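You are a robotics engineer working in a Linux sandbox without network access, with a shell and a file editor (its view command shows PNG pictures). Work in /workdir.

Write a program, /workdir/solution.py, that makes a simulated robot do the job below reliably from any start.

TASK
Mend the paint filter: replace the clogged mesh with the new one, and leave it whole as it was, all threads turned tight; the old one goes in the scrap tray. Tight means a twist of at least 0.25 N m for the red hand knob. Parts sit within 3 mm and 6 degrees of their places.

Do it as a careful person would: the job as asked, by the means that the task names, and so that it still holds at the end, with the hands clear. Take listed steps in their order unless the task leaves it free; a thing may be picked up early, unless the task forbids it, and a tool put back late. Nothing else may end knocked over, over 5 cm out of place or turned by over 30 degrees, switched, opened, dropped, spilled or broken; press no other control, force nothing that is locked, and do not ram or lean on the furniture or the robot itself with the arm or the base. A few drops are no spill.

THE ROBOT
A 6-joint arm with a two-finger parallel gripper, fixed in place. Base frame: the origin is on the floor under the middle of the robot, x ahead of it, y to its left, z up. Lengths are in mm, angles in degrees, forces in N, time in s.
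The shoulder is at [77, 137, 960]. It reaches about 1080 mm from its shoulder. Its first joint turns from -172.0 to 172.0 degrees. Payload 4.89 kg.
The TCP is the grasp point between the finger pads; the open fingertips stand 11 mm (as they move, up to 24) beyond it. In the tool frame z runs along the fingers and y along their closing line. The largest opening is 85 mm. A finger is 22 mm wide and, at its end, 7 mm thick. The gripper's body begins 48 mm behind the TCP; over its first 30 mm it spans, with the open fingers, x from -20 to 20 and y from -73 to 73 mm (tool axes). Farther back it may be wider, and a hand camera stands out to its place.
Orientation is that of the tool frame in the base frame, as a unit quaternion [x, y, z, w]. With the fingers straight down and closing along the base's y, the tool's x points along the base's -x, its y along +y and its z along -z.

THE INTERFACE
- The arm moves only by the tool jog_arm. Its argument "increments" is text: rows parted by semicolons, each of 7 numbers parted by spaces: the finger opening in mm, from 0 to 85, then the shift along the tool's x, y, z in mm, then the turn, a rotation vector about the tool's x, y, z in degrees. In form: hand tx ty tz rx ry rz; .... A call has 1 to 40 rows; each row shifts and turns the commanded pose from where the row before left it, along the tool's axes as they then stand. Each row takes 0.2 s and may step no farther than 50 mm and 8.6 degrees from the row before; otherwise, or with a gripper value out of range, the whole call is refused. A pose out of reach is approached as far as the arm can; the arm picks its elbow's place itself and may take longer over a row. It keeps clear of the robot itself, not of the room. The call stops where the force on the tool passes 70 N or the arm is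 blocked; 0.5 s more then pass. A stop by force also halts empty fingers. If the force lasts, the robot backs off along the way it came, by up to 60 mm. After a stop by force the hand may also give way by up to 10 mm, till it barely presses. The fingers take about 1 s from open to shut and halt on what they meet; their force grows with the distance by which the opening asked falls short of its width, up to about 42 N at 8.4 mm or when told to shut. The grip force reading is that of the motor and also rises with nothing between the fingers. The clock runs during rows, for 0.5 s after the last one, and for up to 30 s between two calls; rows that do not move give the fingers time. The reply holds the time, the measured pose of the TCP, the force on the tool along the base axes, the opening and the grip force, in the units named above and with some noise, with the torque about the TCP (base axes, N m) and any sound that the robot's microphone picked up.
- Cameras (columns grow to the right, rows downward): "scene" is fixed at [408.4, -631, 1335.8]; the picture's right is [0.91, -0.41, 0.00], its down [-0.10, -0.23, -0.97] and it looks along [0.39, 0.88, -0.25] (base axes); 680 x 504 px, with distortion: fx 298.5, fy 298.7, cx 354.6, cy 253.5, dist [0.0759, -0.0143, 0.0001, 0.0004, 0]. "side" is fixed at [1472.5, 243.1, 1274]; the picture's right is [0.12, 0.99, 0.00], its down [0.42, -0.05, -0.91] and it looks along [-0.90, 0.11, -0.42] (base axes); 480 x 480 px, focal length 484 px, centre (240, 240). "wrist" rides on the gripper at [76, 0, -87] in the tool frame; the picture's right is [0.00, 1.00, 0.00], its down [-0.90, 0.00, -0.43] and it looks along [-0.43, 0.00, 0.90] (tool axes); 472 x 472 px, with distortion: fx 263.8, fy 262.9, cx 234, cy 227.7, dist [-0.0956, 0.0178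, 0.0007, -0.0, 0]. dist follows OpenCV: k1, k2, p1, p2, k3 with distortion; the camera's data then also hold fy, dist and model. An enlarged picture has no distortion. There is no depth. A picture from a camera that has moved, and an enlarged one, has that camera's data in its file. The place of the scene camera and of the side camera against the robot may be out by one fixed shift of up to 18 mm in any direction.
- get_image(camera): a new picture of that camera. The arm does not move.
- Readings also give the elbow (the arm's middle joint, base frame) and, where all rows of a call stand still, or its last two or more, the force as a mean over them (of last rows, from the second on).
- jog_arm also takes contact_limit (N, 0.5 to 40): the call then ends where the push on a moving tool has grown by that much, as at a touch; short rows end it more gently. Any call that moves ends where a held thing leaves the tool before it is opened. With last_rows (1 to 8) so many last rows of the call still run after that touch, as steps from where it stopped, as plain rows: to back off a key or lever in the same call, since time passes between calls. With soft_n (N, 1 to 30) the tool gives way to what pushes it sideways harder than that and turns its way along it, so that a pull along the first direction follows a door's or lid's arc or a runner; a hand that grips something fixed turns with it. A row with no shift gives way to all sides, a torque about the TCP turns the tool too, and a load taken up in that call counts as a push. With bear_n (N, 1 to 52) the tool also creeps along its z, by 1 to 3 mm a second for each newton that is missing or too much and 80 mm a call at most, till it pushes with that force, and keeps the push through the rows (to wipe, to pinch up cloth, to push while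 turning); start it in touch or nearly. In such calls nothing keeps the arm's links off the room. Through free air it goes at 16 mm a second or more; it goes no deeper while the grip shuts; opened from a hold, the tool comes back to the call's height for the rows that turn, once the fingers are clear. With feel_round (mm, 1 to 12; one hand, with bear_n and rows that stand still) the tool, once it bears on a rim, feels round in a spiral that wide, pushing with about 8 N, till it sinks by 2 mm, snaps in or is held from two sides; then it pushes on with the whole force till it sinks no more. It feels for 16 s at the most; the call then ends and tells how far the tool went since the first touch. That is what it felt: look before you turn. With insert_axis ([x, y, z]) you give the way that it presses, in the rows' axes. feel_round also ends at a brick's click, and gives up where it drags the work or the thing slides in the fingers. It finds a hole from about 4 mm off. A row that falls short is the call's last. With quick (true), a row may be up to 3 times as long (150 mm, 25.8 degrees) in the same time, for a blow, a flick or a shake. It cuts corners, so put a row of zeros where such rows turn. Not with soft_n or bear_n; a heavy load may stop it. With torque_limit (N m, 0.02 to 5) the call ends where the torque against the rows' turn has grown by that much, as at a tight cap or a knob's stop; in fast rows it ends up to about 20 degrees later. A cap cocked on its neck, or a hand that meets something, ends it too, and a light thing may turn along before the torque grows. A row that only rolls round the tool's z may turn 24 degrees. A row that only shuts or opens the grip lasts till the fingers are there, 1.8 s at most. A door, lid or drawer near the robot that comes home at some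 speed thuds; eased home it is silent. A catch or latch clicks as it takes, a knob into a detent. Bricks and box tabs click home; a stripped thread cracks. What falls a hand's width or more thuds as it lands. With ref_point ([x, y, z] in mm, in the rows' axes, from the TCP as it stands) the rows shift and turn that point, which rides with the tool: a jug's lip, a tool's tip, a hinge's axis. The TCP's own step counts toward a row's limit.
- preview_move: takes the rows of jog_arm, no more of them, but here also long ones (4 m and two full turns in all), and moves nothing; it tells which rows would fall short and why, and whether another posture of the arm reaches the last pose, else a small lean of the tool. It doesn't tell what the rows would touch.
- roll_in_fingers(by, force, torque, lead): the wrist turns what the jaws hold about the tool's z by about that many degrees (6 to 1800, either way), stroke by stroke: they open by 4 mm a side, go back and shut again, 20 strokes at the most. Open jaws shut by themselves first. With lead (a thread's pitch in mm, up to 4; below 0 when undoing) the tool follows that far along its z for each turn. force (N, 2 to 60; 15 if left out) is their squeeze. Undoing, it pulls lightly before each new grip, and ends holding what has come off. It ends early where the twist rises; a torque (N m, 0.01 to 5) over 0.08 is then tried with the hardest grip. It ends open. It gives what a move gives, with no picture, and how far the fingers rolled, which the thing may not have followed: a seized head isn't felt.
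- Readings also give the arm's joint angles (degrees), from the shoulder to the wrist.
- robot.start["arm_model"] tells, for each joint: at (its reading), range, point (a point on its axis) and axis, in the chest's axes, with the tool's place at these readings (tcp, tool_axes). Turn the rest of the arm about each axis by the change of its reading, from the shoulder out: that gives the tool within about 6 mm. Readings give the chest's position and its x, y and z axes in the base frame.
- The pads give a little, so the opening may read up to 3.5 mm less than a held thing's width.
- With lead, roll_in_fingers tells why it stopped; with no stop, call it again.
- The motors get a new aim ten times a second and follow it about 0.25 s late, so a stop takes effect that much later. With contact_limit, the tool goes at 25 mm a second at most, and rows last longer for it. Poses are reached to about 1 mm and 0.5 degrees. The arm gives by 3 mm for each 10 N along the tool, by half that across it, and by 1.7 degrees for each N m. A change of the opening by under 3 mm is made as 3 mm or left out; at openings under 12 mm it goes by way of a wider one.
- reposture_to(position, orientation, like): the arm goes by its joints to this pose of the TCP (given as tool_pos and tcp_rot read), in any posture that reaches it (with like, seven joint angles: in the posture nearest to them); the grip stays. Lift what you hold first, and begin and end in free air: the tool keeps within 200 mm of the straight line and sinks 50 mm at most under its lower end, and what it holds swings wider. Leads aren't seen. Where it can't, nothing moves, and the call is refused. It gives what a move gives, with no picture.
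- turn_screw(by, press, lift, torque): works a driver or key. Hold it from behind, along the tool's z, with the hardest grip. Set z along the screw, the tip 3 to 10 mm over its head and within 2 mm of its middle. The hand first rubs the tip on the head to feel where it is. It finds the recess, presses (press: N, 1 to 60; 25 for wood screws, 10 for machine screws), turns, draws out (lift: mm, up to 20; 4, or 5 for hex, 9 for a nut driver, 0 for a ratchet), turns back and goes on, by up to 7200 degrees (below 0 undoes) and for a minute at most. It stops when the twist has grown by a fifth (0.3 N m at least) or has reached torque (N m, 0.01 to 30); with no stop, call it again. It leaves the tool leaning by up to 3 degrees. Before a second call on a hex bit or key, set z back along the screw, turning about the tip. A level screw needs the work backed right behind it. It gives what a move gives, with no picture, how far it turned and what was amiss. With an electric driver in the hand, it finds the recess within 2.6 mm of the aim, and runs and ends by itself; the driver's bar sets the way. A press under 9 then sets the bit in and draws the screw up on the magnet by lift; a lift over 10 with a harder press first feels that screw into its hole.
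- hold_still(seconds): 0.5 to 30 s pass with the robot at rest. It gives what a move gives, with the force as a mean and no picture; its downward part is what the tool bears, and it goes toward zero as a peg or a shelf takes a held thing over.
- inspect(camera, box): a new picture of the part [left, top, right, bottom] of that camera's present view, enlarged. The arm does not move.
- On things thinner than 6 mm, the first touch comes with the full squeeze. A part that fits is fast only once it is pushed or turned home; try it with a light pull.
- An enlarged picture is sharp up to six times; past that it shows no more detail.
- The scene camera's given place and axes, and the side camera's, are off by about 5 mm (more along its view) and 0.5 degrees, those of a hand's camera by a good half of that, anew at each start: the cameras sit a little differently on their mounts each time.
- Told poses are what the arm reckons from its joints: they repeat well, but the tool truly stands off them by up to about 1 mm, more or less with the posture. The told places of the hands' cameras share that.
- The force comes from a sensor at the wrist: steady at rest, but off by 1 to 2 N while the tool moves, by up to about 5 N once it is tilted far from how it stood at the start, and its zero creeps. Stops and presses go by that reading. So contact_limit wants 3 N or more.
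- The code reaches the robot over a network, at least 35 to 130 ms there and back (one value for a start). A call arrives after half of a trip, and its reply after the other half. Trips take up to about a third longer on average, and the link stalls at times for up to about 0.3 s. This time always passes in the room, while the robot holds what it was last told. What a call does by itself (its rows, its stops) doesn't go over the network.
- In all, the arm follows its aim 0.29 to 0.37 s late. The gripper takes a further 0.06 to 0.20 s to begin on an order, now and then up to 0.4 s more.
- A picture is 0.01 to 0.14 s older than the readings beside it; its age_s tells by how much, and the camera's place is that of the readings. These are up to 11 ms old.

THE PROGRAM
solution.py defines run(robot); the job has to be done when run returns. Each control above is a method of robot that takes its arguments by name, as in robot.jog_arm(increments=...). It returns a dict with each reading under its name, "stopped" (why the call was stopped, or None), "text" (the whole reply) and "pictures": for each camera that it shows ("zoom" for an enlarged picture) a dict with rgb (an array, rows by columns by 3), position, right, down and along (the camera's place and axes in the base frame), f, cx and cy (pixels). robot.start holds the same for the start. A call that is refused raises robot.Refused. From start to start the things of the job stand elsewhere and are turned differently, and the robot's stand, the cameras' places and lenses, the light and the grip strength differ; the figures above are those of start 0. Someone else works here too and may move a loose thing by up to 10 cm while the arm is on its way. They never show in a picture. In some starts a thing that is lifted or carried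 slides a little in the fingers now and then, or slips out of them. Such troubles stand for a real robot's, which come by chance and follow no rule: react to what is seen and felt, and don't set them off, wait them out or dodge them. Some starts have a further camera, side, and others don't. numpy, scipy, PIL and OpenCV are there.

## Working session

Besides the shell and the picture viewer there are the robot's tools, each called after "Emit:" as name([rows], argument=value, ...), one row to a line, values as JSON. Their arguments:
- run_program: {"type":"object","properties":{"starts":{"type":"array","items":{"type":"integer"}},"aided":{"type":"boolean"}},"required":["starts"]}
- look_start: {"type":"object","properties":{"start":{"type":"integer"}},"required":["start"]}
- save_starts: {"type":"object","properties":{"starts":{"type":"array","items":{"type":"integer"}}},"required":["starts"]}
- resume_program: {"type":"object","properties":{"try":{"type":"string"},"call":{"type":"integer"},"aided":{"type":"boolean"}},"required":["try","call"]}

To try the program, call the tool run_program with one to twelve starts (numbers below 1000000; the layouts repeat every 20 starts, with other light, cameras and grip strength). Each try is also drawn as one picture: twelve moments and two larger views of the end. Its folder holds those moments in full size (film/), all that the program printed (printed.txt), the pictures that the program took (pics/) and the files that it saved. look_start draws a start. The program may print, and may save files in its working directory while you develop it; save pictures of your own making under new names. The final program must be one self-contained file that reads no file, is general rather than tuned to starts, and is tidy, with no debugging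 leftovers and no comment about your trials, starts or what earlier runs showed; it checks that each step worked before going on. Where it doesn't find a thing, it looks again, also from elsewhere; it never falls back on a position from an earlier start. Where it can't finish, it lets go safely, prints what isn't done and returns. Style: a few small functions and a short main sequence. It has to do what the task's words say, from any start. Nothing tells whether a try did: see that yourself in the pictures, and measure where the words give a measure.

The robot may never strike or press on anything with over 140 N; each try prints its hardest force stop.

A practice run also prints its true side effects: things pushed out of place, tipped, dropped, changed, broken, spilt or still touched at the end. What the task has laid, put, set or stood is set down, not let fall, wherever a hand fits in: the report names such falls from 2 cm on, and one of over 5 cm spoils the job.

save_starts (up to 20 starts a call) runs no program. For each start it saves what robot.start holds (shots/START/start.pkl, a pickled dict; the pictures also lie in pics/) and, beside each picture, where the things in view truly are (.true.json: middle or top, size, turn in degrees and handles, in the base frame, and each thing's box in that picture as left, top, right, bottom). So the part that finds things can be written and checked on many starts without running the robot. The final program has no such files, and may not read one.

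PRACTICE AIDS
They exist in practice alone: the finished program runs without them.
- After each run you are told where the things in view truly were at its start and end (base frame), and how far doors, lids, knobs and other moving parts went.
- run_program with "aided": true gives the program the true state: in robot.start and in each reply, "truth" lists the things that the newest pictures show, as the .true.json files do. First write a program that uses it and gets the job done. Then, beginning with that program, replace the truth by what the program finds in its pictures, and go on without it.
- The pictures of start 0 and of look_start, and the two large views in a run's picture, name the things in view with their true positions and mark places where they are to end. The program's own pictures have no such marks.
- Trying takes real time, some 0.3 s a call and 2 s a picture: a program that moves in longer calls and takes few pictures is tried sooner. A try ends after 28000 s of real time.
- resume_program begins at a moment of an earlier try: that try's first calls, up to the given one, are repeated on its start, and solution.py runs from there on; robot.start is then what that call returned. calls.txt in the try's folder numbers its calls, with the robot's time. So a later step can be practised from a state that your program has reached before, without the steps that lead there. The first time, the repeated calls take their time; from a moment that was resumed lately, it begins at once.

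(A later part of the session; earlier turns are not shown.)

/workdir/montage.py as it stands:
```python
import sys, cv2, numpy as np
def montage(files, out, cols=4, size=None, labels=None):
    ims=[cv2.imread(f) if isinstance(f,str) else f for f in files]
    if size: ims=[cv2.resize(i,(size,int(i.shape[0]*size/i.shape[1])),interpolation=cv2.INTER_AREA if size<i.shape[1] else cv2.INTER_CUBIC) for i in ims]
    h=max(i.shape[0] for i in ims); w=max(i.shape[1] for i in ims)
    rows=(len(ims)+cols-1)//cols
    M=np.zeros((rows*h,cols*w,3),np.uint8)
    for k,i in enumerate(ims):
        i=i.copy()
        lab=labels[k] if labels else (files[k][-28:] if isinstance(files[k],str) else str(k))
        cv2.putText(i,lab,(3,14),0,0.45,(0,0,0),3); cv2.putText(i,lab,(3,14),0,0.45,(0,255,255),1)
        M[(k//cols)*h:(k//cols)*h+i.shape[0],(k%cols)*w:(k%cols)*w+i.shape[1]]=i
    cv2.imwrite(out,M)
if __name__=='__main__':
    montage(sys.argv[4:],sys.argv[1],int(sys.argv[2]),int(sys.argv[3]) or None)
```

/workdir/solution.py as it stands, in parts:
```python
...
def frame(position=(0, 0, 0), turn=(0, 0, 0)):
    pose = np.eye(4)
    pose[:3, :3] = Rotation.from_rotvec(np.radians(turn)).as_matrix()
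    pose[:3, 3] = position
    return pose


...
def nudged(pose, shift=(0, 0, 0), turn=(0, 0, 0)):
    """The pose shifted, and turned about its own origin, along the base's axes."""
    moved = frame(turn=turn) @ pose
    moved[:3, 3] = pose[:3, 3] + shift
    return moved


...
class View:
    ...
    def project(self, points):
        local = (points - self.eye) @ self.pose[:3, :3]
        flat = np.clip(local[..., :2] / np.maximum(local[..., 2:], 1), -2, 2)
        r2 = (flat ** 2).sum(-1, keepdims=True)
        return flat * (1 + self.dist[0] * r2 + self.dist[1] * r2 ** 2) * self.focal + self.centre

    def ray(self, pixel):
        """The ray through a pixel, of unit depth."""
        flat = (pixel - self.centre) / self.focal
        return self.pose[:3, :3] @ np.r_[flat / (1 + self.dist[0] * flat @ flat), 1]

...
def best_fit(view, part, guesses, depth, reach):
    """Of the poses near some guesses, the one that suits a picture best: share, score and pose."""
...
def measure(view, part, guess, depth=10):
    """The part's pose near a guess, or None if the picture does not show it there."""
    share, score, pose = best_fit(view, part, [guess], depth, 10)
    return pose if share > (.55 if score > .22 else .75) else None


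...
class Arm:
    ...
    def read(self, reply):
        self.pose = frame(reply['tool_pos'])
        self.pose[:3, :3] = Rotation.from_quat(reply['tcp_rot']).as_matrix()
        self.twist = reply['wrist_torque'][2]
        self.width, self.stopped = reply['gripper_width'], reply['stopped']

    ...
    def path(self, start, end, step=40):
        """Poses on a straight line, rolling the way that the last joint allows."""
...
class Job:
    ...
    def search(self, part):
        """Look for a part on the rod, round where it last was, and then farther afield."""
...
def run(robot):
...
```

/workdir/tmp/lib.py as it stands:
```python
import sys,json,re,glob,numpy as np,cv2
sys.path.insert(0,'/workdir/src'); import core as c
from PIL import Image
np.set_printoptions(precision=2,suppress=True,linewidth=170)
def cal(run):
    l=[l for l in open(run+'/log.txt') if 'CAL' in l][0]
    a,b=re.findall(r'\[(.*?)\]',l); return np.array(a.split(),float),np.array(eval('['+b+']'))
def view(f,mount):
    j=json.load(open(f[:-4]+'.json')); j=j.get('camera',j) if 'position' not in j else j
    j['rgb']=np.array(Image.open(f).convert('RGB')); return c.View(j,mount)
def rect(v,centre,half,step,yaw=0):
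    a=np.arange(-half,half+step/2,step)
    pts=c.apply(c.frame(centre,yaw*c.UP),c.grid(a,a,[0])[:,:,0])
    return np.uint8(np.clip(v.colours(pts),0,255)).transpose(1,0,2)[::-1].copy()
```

Emit:
run_program(starts=[112,113,114,115,116,117,118,119])

```text
start 112: the program ran to its end; ended at 780 s after 403 calls; force stops 0; side effects: none; picture: runs/031_start112/film.png
truly, at the start (base frame, mm): new mesh middle [505.0, 315.0, 760.0], turned 140.0 degrees; filter housing middle [510.0, 375.0, 804.0], turned 0.0 degrees; brass seal collar middle [510.0, 375.0, 847.0], turned 0.0 degrees; red hand knob middle [510.0, 375.0, 865.0], turned 0.0 degrees; scrap tray top [654.0, 445.0, 739.0], turned 32.0 degrees; black leakage switch middle [828.0, 330.0, 772.0], turned 0.0 degrees; orange surge cartridge middle [865.0, 250.0, 760.0], turned 0.0 degrees; scrap tray middle [654.0, 445.0, 750.0], turned 32.0 degrees; steel upright middle [250.0, 310.0, 827.0], turned 0.0 degrees; orange surge cartridge middle [905.0, 250.0, 760.0], turned 0.0 degrees
truly, at the end (base frame, mm): new mesh middle [510.0, 375.0, 792.0], turned 139.0 degrees; filter housing middle [510.0, 375.0, 804.0], turned 15.0 degrees; brass seal collar middle [511.0, 375.0, 847.0], turned 14.0 degrees; red hand knob middle [510.0, 375.0, 865.0], turned -154.0 degrees; clogged mesh middle [654.0, 446.0, 764.0], turned 60.0 degrees; scrap tray top [654.0, 445.0, 739.0], turned 32.0 degrees; scrap tray middle [654.0, 445.0, 750.0], turned 32.0 degrees; steel upright middle [250.0, 400.0, 827.0], turned 0.0 degrees; steel upright middle [250.0, 310.0, 827.0], turned 0.0 degrees; rock wool slab middle [205.0, 510.0, 826.0], turned 0.0 degrees; steel upright middle [160.0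, 400.0, 827.0], turned 0.0 degrees; black leakage switch middle [828.0, 330.0, 772.0], turned 0.0 degrees; steel upright middle [160.0, 310.0, 827.0], turned 0.0 degrees; leaflet middle [508.0, 748.0, 868.0], turned 18.0 degrees; white blanking piece middle [815.0, 470.0, 746.0], turned 0.0 degrees; upright socket box middle [155.0, 238.0, 790.0], turned 0.0 degrees
Done: take off the red knob
Done: take off the brass collar
Done: take off the housing
Done: take off the pressure ring
Done: scrap the clogged mesh
Done: fit the new mesh
Done: fit the pressure ring
Done: fit the housing
Done: fit the brass collar
Done: fit the red knob
Done: tighten the knob

start 113: the program ran to its end; ended at 802 s after 401 calls; force stops 0; side effects: none; picture: runs/031_start113/film.png
truly, at the start (base frame, mm): new mesh middle [698.0, 378.0, 760.0], turned 86.0 degrees; filter housing middle [660.0, 475.0, 804.0], turned 0.0 degrees; brass seal collar middle [660.0, 475.0, 847.0], turned 0.0 degrees; red hand knob middle [660.0, 475.0, 865.0], turned 0.0 degrees; scrap tray top [845.0, 438.0, 739.0], turned -22.0 degrees; steel upright middle [310.0, 500.0, 827.0], turned 0.0 degrees; steel upright middle [310.0, 410.0, 827.0], turned 0.0 degrees; steel upright middle [400.0, 500.0, 827.0], turned 0.0 degrees; steel upright middle [400.0, 410.0, 827.0], turned 0.0 degrees; rock wool slab middle [355.0, 610.0, 826.0], turned 0.0 degrees; upright socket box middle [305.0, 338.0, 790.0], turned 0.0 degrees; short top track middle [60.0, 347.0, 748.0], turned 0.0 degrees
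truly, at the end (base frame, mm): new mesh middle [660.0, 475.0, 792.0], turned 102.0 degrees; filter housing middle [660.0, 475.0, 804.0], turned 20.0 degrees; brass seal collar middle [660.0, 475.0, 847.0], turned 105.0 degrees; red hand knob middle [660.0, 475.0, 865.0], turned -157.0 degrees; clogged mesh middle [822.0, 449.0, 764.0], turned -60.0 degrees; scrap tray top [845.0, 438.0, 739.0], turned -22.0 degrees; scrap tray middle [845.0, 438.0, 750.0], turned -22.0 degrees; steel upright middle [400.0, 500.0, 827.0], turned 0.0 degrees; steel upright middle [400.0, 410.0, 827.0], turned 0.0 degrees; leaflet middle [636.0, 778.0, 868.0], turned 18.0 degrees; rock wool slab middle [355.0, 610.0, 826.0], turned 0.0 degrees; black leakage switch middle [978.0, 430.0, 772.0], turned 0.0 degrees; steel upright middle [310.0, 500.0, 827.0], turned 0.0 degrees; steel upright middle [310.0, 410.0, 827.0], turned 0.0 degrees; white blanking piece middle [965.0, 570.0, 746.0], turned 0.0 degrees; upright socket box middle [305.0, 338.0, 790.0], turned 0.0 degrees
Done: take off the red knob
Done: take off the brass collar
Done: take off the housing
Done: take off the pressure ring
Done: scrap the clogged mesh
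Done: fit the new mesh
Done: fit the pressure ring
Done: fit the housing
Done: fit the brass collar
Done: fit the red knob
Done: tighten the knob

start 114: the program ran to its end; ended at 1085 s after 547 calls; force stops 0; side effects: none; picture: runs/031_start114/film.png
truly, at the start (base frame, mm): new mesh middle [391.0, 420.0, 760.0], turned 169.0 degrees; filter housing middle [560.0, 525.0, 804.0], turned 0.0 degrees; brass seal collar middle [560.0, 525.0, 847.0], turned 0.0 degrees; red hand knob middle [560.0, 525.0, 865.0], turned 0.0 degrees; scrap tray top [764.0, 480.0, 739.0], turned 22.0 degrees
truly, at the end (base frame, mm): new mesh middle [560.0, 525.0, 792.0], turned 10.0 degrees; filter housing middle [560.0, 525.0, 804.0], turned 16.0 degrees; brass seal collar middle [560.0, 525.0, 847.0], turned -60.0 degrees; red hand knob middle [560.0, 525.0, 865.0], turned 142.0 degrees; clogged mesh middle [759.0, 494.0, 764.0], turned -58.0 degrees; scrap tray top [764.0, 480.0, 739.0], turned 22.0 degrees; leaflet middle [546.0, 794.0, 868.0], turned 12.0 degrees; steel upright middle [300.0, 550.0, 827.0], turned 0.0 degrees; steel upright middle [300.0, 460.0, 827.0], turned 0.0 degrees; scrap tray middle [764.0, 480.0, 750.0], turned 22.0 degrees; rock wool slab middle [255.0, 660.0, 826.0], turned 0.0 degrees; steel upright middle [210.0, 550.0, 827.0], turned 0.0 degrees; black leakage switch middle [878.0, 480.0, 772.0], turned 0.0 degrees; steel upright middle [210.0, 460.0, 827.0], turned 0.0 degrees; white blanking piece middle [865.0, 620.0, 746.0], turned 0.0 degrees; upright socket box middle [205.0, 388.0, 790.0], turned 0.0 degrees
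Done: take off the red knob
Done: take off the brass collar
Looking again: the housing slipped out of the fingers.
Done: take off the housing
Done: take off the pressure ring
Done: scrap the clogged mesh
Looking again: the new mesh slipped out of the fingers.
Done: fit the new mesh
Done: fit the pressure ring
Done: fit the housing
Done: fit the brass collar
Done: fit the red knob
Done: tighten the knob

start 115: the program ran to its end; ended at 804 s after 416 calls; force stops 0; side effects: none; picture: runs/031_start115/film.png
truly, at the start (base frame, mm): new mesh middle [783.0, 60.0, 760.0], turned 89.0 degrees; filter housing middle [732.0, 11.0, 804.0], turned -45.0 degrees; brass seal collar middle [732.0, 11.0, 847.0], turned -45.0 degrees; red hand knob middle [732.0, 11.0, 865.0], turned -45.0 degrees; scrap tray top [813.0, -118.0, 739.0], turned -58.0 degrees; steel upright middle [502.0, 149.0, 827.0], turned -45.0 degrees; steel upright middle [566.0, 212.0, 827.0], turned -45.0 degrees; steel upright middle [438.0, 212.0, 827.0], turned -45.0 degrees; steel upright middle [502.0, 276.0, 827.0], turned -45.0 degrees; upright socket box middle [384.0, 165.0, 790.0], turned -45.0 degrees; rock wool slab middle [612.0, 322.0, 826.0], turned -45.0 degrees
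truly, at the end (base frame, mm): new mesh middle [732.0, 11.0, 792.0], turned 90.0 degrees; filter housing middle [731.0, 10.0, 804.0], turned 0.0 degrees; brass seal collar middle [731.0, 11.0, 847.0], turned 1.0 degrees; red hand knob middle [732.0, 11.0, 865.0], turned 162.0 degrees; clogged mesh middle [814.0, -117.0, 764.0], turned -30.0 degrees; scrap tray top [813.0, -118.0, 739.0], turned -58.0 degrees; scrap tray middle [813.0, -118.0, 750.0], turned -58.0 degrees; leaflet middle [921.0, 207.0, 868.0], turned -31.0 degrees; steel upright middle [566.0, 212.0, 827.0], turned -45.0 degrees; steel upright middle [502.0, 149.0, 827.0], turned -45.0 degrees; rock wool slab middle [612.0, 322.0, 826.0], turned -45.0 degrees; black leakage switch middle [925.0, -246.0, 772.0], turned -45.0 degrees; steel upright middle [502.0, 276.0, 827.0], turned -45.0 degrees; steel upright middle [438.0, 212.0, 827.0], turned -45.0 degrees; white blanking piece middle [1015.0, -138.0, 746.0], turned -45.0 degrees; upright socket box middle [384.0, 165.0, 790.0], turned -45.0 degrees
Done: take off the red knob
Done: take off the brass collar
Done: take off the housing
Done: take off the pressure ring
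Done: scrap the clogged mesh
Done: fit the new mesh
Done: fit the pressure ring
Done: fit the housing
Done: fit the brass collar
Done: fit the red knob
Done: tighten the knob

start 116: the program ran to its end; ended at 766 s after 399 calls; force stops 0; side effects: none; picture: runs/031_start116/film.png
truly, at the start (base frame, mm): new mesh middle [484.0, 559.0, 760.0], turned 122.0 degrees; filter housing middle [560.0, 475.0, 804.0], turned 0.0 degrees; brass seal collar middle [560.0, 475.0, 847.0], turned 0.0 degrees; red hand knob middle [560.0, 475.0, 865.0], turned 0.0 degrees; scrap tray top [727.0, 448.0, 739.0], turned -17.0 degrees; steel upright middle [210.0, 500.0, 827.0], turned 0.0 degrees; steel upright middle [210.0, 410.0, 827.0], turned 0.0 degrees; steel upright middle [300.0, 500.0, 827.0], turned 0.0 degrees; rock wool slab middle [255.0, 610.0, 826.0], turned 0.0 degrees; steel upright middle [300.0, 410.0, 827.0], turned 0.0 degrees; upright socket box middle [205.0, 338.0, 790.0], turned 0.0 degrees
truly, at the end (base frame, mm): new mesh middle [560.0, 475.0, 792.0], turned 106.0 degrees; filter housing middle [560.0, 475.0, 804.0], turned 0.0 degrees; brass seal collar middle [560.0, 475.0, 847.0], turned 0.0 degrees; red hand knob middle [560.0, 475.0, 865.0], turned -152.0 degrees; clogged mesh middle [727.0, 449.0, 764.0], turned 0.0 degrees; scrap tray top [727.0, 448.0, 739.0], turned -17.0 degrees; scrap tray middle [727.0, 448.0, 750.0], turned -17.0 degrees; steel upright middle [300.0, 500.0, 827.0], turned 0.0 degrees; steel upright middle [300.0, 410.0, 827.0], turned 0.0 degrees; leaflet middle [533.0, 807.0, 868.0], turned 2.0 degrees; rock wool slab middle [255.0, 610.0, 826.0], turned 0.0 degrees; steel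 upright middle [210.0, 500.0, 827.0], turned 0.0 degrees; black leakage switch middle [878.0, 430.0, 772.0], turned 0.0 degrees; steel upright middle [210.0, 410.0, 827.0], turned 0.0 degrees; white blanking piece middle [865.0, 570.0, 746.0], turned 0.0 degrees; upright socket box middle [205.0, 338.0, 790.0], turned 0.0 degrees
Done: take off the red knob
Done: take off the brass collar
Done: take off the housing
Done: take off the pressure ring
Done: scrap the clogged mesh
Done: fit the new mesh
Done: fit the pressure ring
Done: fit the housing
Done: fit the brass collar
Done: fit the red knob
Done: tighten the knob

start 117: the program ran to its end; ended at 874 s after 423 calls; force stops 0; side effects: none; picture: runs/031_start117/film.png
truly, at the start (base frame, mm): new mesh middle [405.0, 376.0, 760.0], turned -12.0 degrees; filter housing middle [610.0, 425.0, 804.0], turned 0.0 degrees; brass seal collar middle [610.0, 425.0, 847.0], turned 0.0 degrees; red hand knob middle [610.0, 425.0, 865.0], turned 0.0 degrees; scrap tray top [772.0, 522.0, 739.0], turned -9.0 degrees
truly, at the end (base frame, mm): new mesh middle [610.0, 425.0, 792.0], turned -12.0 degrees; filter housing middle [610.0, 425.0, 804.0], turned 45.0 degrees; brass seal collar middle [610.0, 425.0, 847.0], turned 30.0 degrees; red hand knob middle [610.0, 425.0, 865.0], turned -161.0 degrees; clogged mesh middle [771.0, 522.0, 764.0], turned 59.0 degrees; scrap tray top [772.0, 522.0, 739.0], turned -9.0 degrees; scrap tray middle [772.0, 522.0, 750.0], turned -9.0 degrees; steel upright middle [350.0, 450.0, 827.0], turned 0.0 degrees; steel upright middle [350.0, 360.0, 827.0], turned 0.0 degrees; rock wool slab middle [305.0, 560.0, 826.0], turned 0.0 degrees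; black leakage switch middle [928.0, 380.0, 772.0], turned 0.0 degrees; steel upright middle [260.0, 450.0, 827.0], turned 0.0 degrees; steel upright middle [260.0, 360.0, 827.0], turned 0.0 degrees; white blanking piece middle [915.0, 520.0, 746.0], turned 0.0 degrees; leaflet middle [685.0, 807.0, 868.0], turned -16.0 degrees; upright socket box middle [255.0, 288.0, 790.0], turned 0.0 degrees
Done: take off the red knob
Done: take off the brass collar
Done: take off the housing
Done: take off the pressure ring
Done: scrap the clogged mesh
Done: fit the new mesh
Done: fit the pressure ring
Done: fit the housing
Done: fit the brass collar
Done: fit the red knob
Done: tighten the knob

start 118: the program ran to its end; ended at 829 s after 423 calls; force stops 0; side effects: none; picture: runs/031_start118/film.png
truly, at the start (base frame, mm): new mesh middle [624.0, 651.0, 760.0], turned -22.0 degrees; filter housing middle [710.0, 525.0, 804.0], turned 0.0 degrees; brass seal collar middle [710.0, 525.0, 847.0], turned 0.0 degrees; red hand knob middle [710.0, 525.0, 865.0], turned 0.0 degrees; scrap tray top [919.0, 492.0, 739.0], turned 7.0 degrees; steel upright middle [450.0, 460.0, 827.0], turned 0.0 degrees; upright socket box middle [355.0, 388.0, 790.0], turned 0.0 degrees; steel upright middle [360.0, 460.0, 827.0], turned 0.0 degrees; steel upright middle [450.0, 550.0, 827.0], turned 0.0 degrees; steel upright middle [360.0, 550.0, 827.0], turned 0.0 degrees
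truly, at the end (base frame, mm): new mesh middle [710.0, 525.0, 792.0], turned -37.0 degrees; filter housing middle [709.0, 525.0, 804.0], turned 30.0 degrees; brass seal collar middle [710.0, 525.0, 847.0], turned 30.0 degrees; red hand knob middle [710.0, 525.0, 865.0], turned -154.0 degrees; clogged mesh middle [915.0, 497.0, 764.0], turned -2.0 degrees; scrap tray top [919.0, 492.0, 739.0], turned 7.0 degrees; steel upright middle [450.0, 550.0, 827.0], turned 0.0 degrees; steel upright middle [450.0, 460.0, 827.0], turned 0.0 degrees; scrap tray middle [919.0, 492.0, 750.0], turned 7.0 degrees; leaflet middle [783.0, 843.0, 868.0], turned 0.0 degrees; rock wool slab middle [405.0, 660.0, 826.0], turned 0.0 degrees; black leakage switch middle [1028.0, 480.0, 772.0], turned 0.0 degrees; steel upright middle [360.0, 550.0, 827.0], turned 0.0 degrees; white blanking piece middle [1015.0, 620.0, 746.0], turned 0.0 degrees; steel upright middle [360.0, 460.0, 827.0], turned 0.0 degrees; upright socket box middle [355.0, 388.0, 790.0], turned 0.0 degrees
Done: take off the red knob
Done: take off the brass collar
Done: take off the housing
Done: take off the pressure ring
Done: scrap the clogged mesh
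Done: fit the new mesh
Done: fit the pressure ring
Done: fit the housing
Done: fit the brass collar
Done: fit the red knob
Done: tighten the knob

start 119: the program ran to its end; ended at 851 s after 419 calls; force stops 0; side effects: none; picture: runs/031_start119/film.png
truly, at the start (base frame, mm): new mesh middle [843.0, 426.0, 760.0], turned -117.0 degrees; filter housing middle [710.0, 375.0, 804.0], turned 0.0 degrees; brass seal collar middle [710.0, 375.0, 847.0], turned 0.0 degrees; red hand knob middle [710.0, 375.0, 865.0], turned 0.0 degrees; scrap tray top [570.0, 401.0, 739.0], turned 92.0 degrees; steel upright middle [450.0, 310.0, 827.0], turned 0.0 degrees; upright socket box middle [355.0, 238.0, 790.0], turned 0.0 degrees; steel upright middle [360.0, 310.0, 827.0], turned 0.0 degrees; steel upright middle [450.0, 400.0, 827.0], turned 0.0 degrees
truly, at the end (base frame, mm): new mesh middle [710.0, 375.0, 792.0], turned -118.0 degrees; filter housing middle [709.0, 375.0, 804.0], turned 0.0 degrees; brass seal collar middle [711.0, 375.0, 847.0], turned -15.0 degrees; red hand knob middle [710.0, 375.0, 865.0], turned -155.0 degrees; clogged mesh middle [569.0, 401.0, 764.0], turned 150.0 degrees; scrap tray top [570.0, 401.0, 739.0], turned 92.0 degrees; scrap tray middle [570.0, 401.0, 750.0], turned 92.0 degrees; steel upright middle [450.0, 400.0, 827.0], turned 0.0 degrees; steel upright middle [450.0, 310.0, 827.0], turned 0.0 degrees; rock wool slab middle [405.0, 510.0, 826.0], turned 0.0 degrees; leaflet middle [684.0, 724.0, 868.0], turned 19.0 degrees; black leakage switch middle [1028.0, 330.0, 772.0], turned 0.0 degrees; steel upright middle [360.0, 400.0, 827.0], turned 0.0 degrees; steel upright middle [360.0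, 310.0, 827.0], turned 0.0 degrees; white blanking piece middle [1015.0, 470.0, 746.0], turned 0.0 degrees; upright socket box middle [355.0, 238.0, 790.0], turned 0.0 degrees
Looking again: the red knob slipped out of the fingers.
Done: take off the red knob
Done: take off the brass collar
Done: take off the housing
Done: take off the pressure ring
Done: scrap the clogged mesh
Done: fit the new mesh
Done: fit the pressure ring
Done: fit the housing
Done: fit the brass collar
Done: fit the red knob
Done: tighten the knob
```

```bash
cd /workdir && cmp solution.py runs/031_start119/solution.py && echo "solution.py unchanged" && cat runs/03[01]_*/printed.txt | grep -v Done | sort | uniq -c
python3 - <<'E'
import glob,re,json,subprocess,numpy as np
# twist against the knob's true end angle, from the logged practice runs
for f in sorted(glob.glob('runs/029_*/log.txt')):
    L=open(f).read().split('\n')
    T=[(float(re.search(r'j6 (-?[\d.]+)',l)[1]),float(re.search(r' T (-?[\d.]+)',l)[1])) for l in L if 'tighten/turn_knob' in l]
    yaw=[l for l in L if 'SEE red knob' in l]
    if T:
        T=np.array(T); k=np.argmax(T[:,1]>=.25)
        print(f[5:-8],'end yaw mod 60:',int(re.search(r'yaw (-?\d+)',yaw[-1])[1])%60,'last twists',T[-4:,1],'wrist turn since 0.25 N m: %.0f deg'%(1.9*(len(T)-1-k)))
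# the last picture of each final try
ends=[sorted(glob.glob(r+'/pics/*_zoom.png'),key=lambda p:int(p.split('/')[-1].split('_')[0]))[-1] for r in sorted(glob.glob('runs/03[01]_*'))]
subprocess.run(['python3','montage.py','tmp/ends.png','5','250']+ends)
# in each final try, the picture in which the ring is checked on its seat
import sys; sys.path.insert(0,'tmp')
from lib import view,c
picks=[]
for r in sorted(glob.glob('runs/03[01]_*')):
    zs=sorted(glob.glob(r+'/pics/*_zoom.png'),key=lambda p:int(p.split('/')[-1].split('_')[0]))
    k=c.measure(view(zs[-1],np.zeros(6)),c.KNOB,c.frame(view(zs[-1],np.zeros(6)).eye+view(zs[-1],np.zeros(6)).ray(view(zs[-1],np.zeros(6)).rgb.shape[0]/2*np.ones(2))*160),60)
    if k is None: print(r,'no knob fit'); continue
    seat=c.nudged(k,(98-142)*c.UP); best=None
    for z in zs[len(zs)//2:]:
        v=view(z,np.zeros(6)); px=v.project(seat[:3,3])
        if not ((px>0).all() and (px<v.rgb.shape[0]).all()): continue
        share,score,p=c.best_fit(v,c.RING,[seat],4,10)
        if abs(p[2,3]-seat[2,3])<5 and (best is None or share>best[0]): best=(share,z)
    print(r,'ring on seat: match %.2f'%best[0]); picks.append(best[1])
subprocess.run(['python3','montage.py','tmp/rings.png','5','250']+picks)
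E
```

```text
solution.py unchanged
      1 Looking again: the brass collar slipped out of the fingers.
      1 Looking again: the housing is not where it was.
      2 Looking again: the housing slipped out of the fingers.
      3 Looking again: the new mesh is not where it was.
      1 Looking again: the new mesh slipped out of the fingers.
      1 Looking again: the red knob slipped out of the fingers.
029_start1 end yaw mod 60: 25 last twists [0.35 0.58 0.36 0.72] wrist turn since 0.25 N m: 17 deg
029_start16 end yaw mod 60: 27 last twists [0.27 0.63 0.5  0.68] wrist turn since 0.25 N m: 17 deg
029_start3 end yaw mod 60: 26 last twists [0.52 0.34 0.64 0.61] wrist turn since 0.25 N m: 15 deg
029_start7 end yaw mod 60: 27 last twists [0.43 0.39 0.5  0.71] wrist turn since 0.25 N m: 17 deg
029_start84 end yaw mod 60: 21 last twists [0.31 0.63 0.46 0.77] wrist turn since 0.25 N m: 25 deg
runs/030_start100 ring on seat: match 0.79
runs/030_start101 ring on seat: match 0.71
runs/030_start102 ring on seat: match 0.76
runs/030_start103 ring on seat: match 0.78
runs/030_start104 ring on seat: match 0.79
runs/030_start105 ring on seat: match 0.79
runs/030_start106 ring on seat: match 0.80
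runs/030_start107 ring on seat: match 0.80
runs/030_start108 ring on seat: match 0.74
runs/030_start109 ring on seat: match 0.78
runs/030_start110 ring on seat: match 0.78
runs/030_start111 ring on seat: match 0.83
runs/031_start112 ring on seat: match 0.78
runs/031_start113 ring on seat: match 0.79
runs/031_start114 ring on seat: match 0.78
runs/031_start115 ring on seat: match 0.78
runs/031_start116 ring on seat: match 0.77
runs/031_start117 ring on seat: match 0.76
runs/031_start118 ring on seat: match 0.81
runs/031_start119 ring on seat: match 0.79
```

View /workdir/tmp/rings.png

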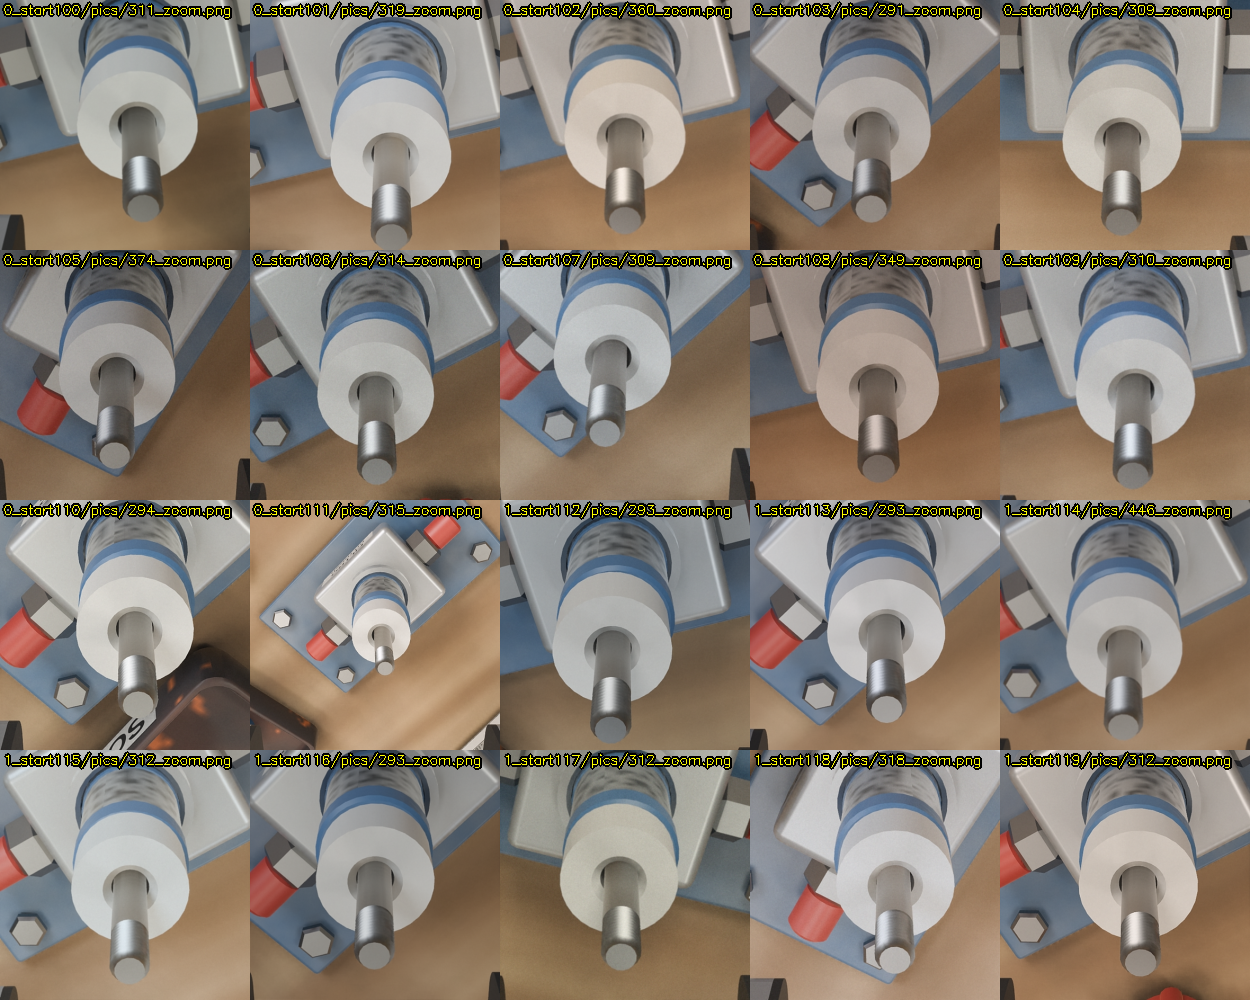

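View /workdir/tmp/ends.png

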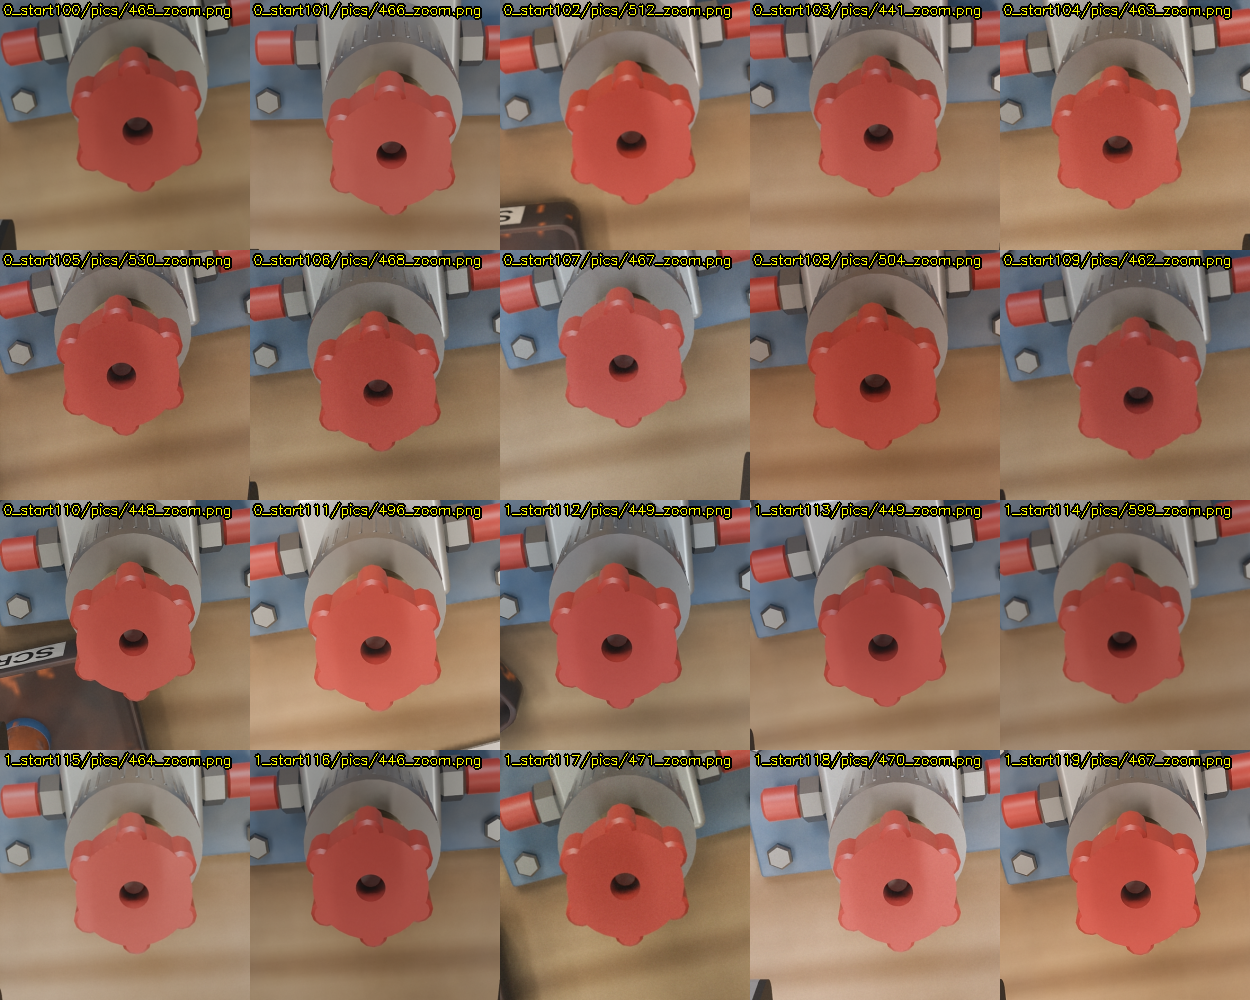

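```bash
cd /workdir && grep "tighten/turn_knob\|tighten/run_down/turn_knob" runs/029_start84/log.txt | tail -24 | sed 's/.*j6/j6/' | cut -c1-70; tail -32 runs/031_start117/calls.txt | tr '\n' '|'
```

```text
j6 -97.4 F [-0.5  0.  -0.8] T -0.1 w 36.7 stopped in row 6: the torque
j6 -96.0 F [-0.1 -0.6 -1.1] T 0.12 w 36.7  
j6 -94.1 F [-0.8 -0.5 -1. ] T 0.13 w 36.7  
j6 -92.1 F [-0.9 -0.5 -1.1] T 0.13 w 36.7  
j6 -90.3 F [-0.9 -0.6 -0.8] T 0.18 w 36.7  
j6 -88.2 F [-1.3  0.8 -0.9] T 0.13 w 36.7  
j6 -86.6 F [-0.7 -1.  -0.2] T 0.05 w 36.7  
j6 -84.6 F [ 1.4 -1.5 -0.9] T 0.16 w 36.7  
j6 -83.0 F [-1.1  0.3  1.7] T 0.16 w 36.7  
j6 -81.0 F [ 1.2 -1.1 -0.6] T 0.09 w 36.7  
j6 -79.0 F [-3.1 -0.3  1.5] T 0.29 w 36.7  
j6 -77.3 F [ 2.8  0.3 -1. ] T 0.15 w 36.7  
j6 -75.3 F [ 0.8 -1.7 -0.7] T 0.3 w 36.7  
j6 -73.6 F [ 3.7 -0.4 -0.8] T 0.26 w 36.7  
j6 -71.4 F [ 1.5  0.8 -0.3] T 0.31 w 36.7  
j6 -69.9 F [-2.7  0.   1.2] T 0.49 w 36.7  
j6 -67.9 F [ 3.3 -1.3 -0.9] T 0.39 w 36.7  
j6 -66.3 F [ 1.6  0.1 -0.8] T 0.37 w 36.7  
j6 -64.4 F [-0.8  0.4 -0.2] T 0.49 w 36.7  
j6 -62.4 F [-1.7  0.1  1.3] T 0.56 w 37.1  
j6 -60.5 F [ 8.6 -0.8 -1.2] T 0.31 w 37.1  
j6 -58.7 F [ 3.6  0.3 -0.4] T 0.63 w 37.1  
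j6 -56.9 F [ 8.7 -0.1 -1. ] T 0.46 w 37.1  
j6 -55.2 F [ 4.6 -0.7 -0.5] T 0.77 w 37.1  
392 824.1 s jog_arm|393 825.7 s jog_arm|394 827.3 s jog_arm|395 828.9 s jog_arm|396 830.5 s jog_arm|397 832.1 s jog_arm|398 833.6 s jog_arm|399 835.2 s jog_arm|400 836.8 s jog_arm|401 838.4 s jog_arm|402 840.0 s jog_arm|403 841.6 s jog_arm|404 843.2 s jog_arm|405 844.8 s jog_arm|406 846.4 s jog_arm|407 847.9 s jog_arm|408 849.5 s jog_arm|409 851.1 s jog_arm|410 852.7 s jog_arm|411 854.3 s jog_arm|412 855.9 s jog_arm|413 857.5 s jog_arm|414 859.1 s jog_arm|415 860.6 s jog_arm|416 862.2 s jog_arm|417 863.8 s jog_arm|418 865.4 s jog_arm|419 867.2 s jog_arm|420 869.4 s jog_arm|421 871.6 s jog_arm|422 871.7 s inspect|423 874.2 s jog_arm|
```

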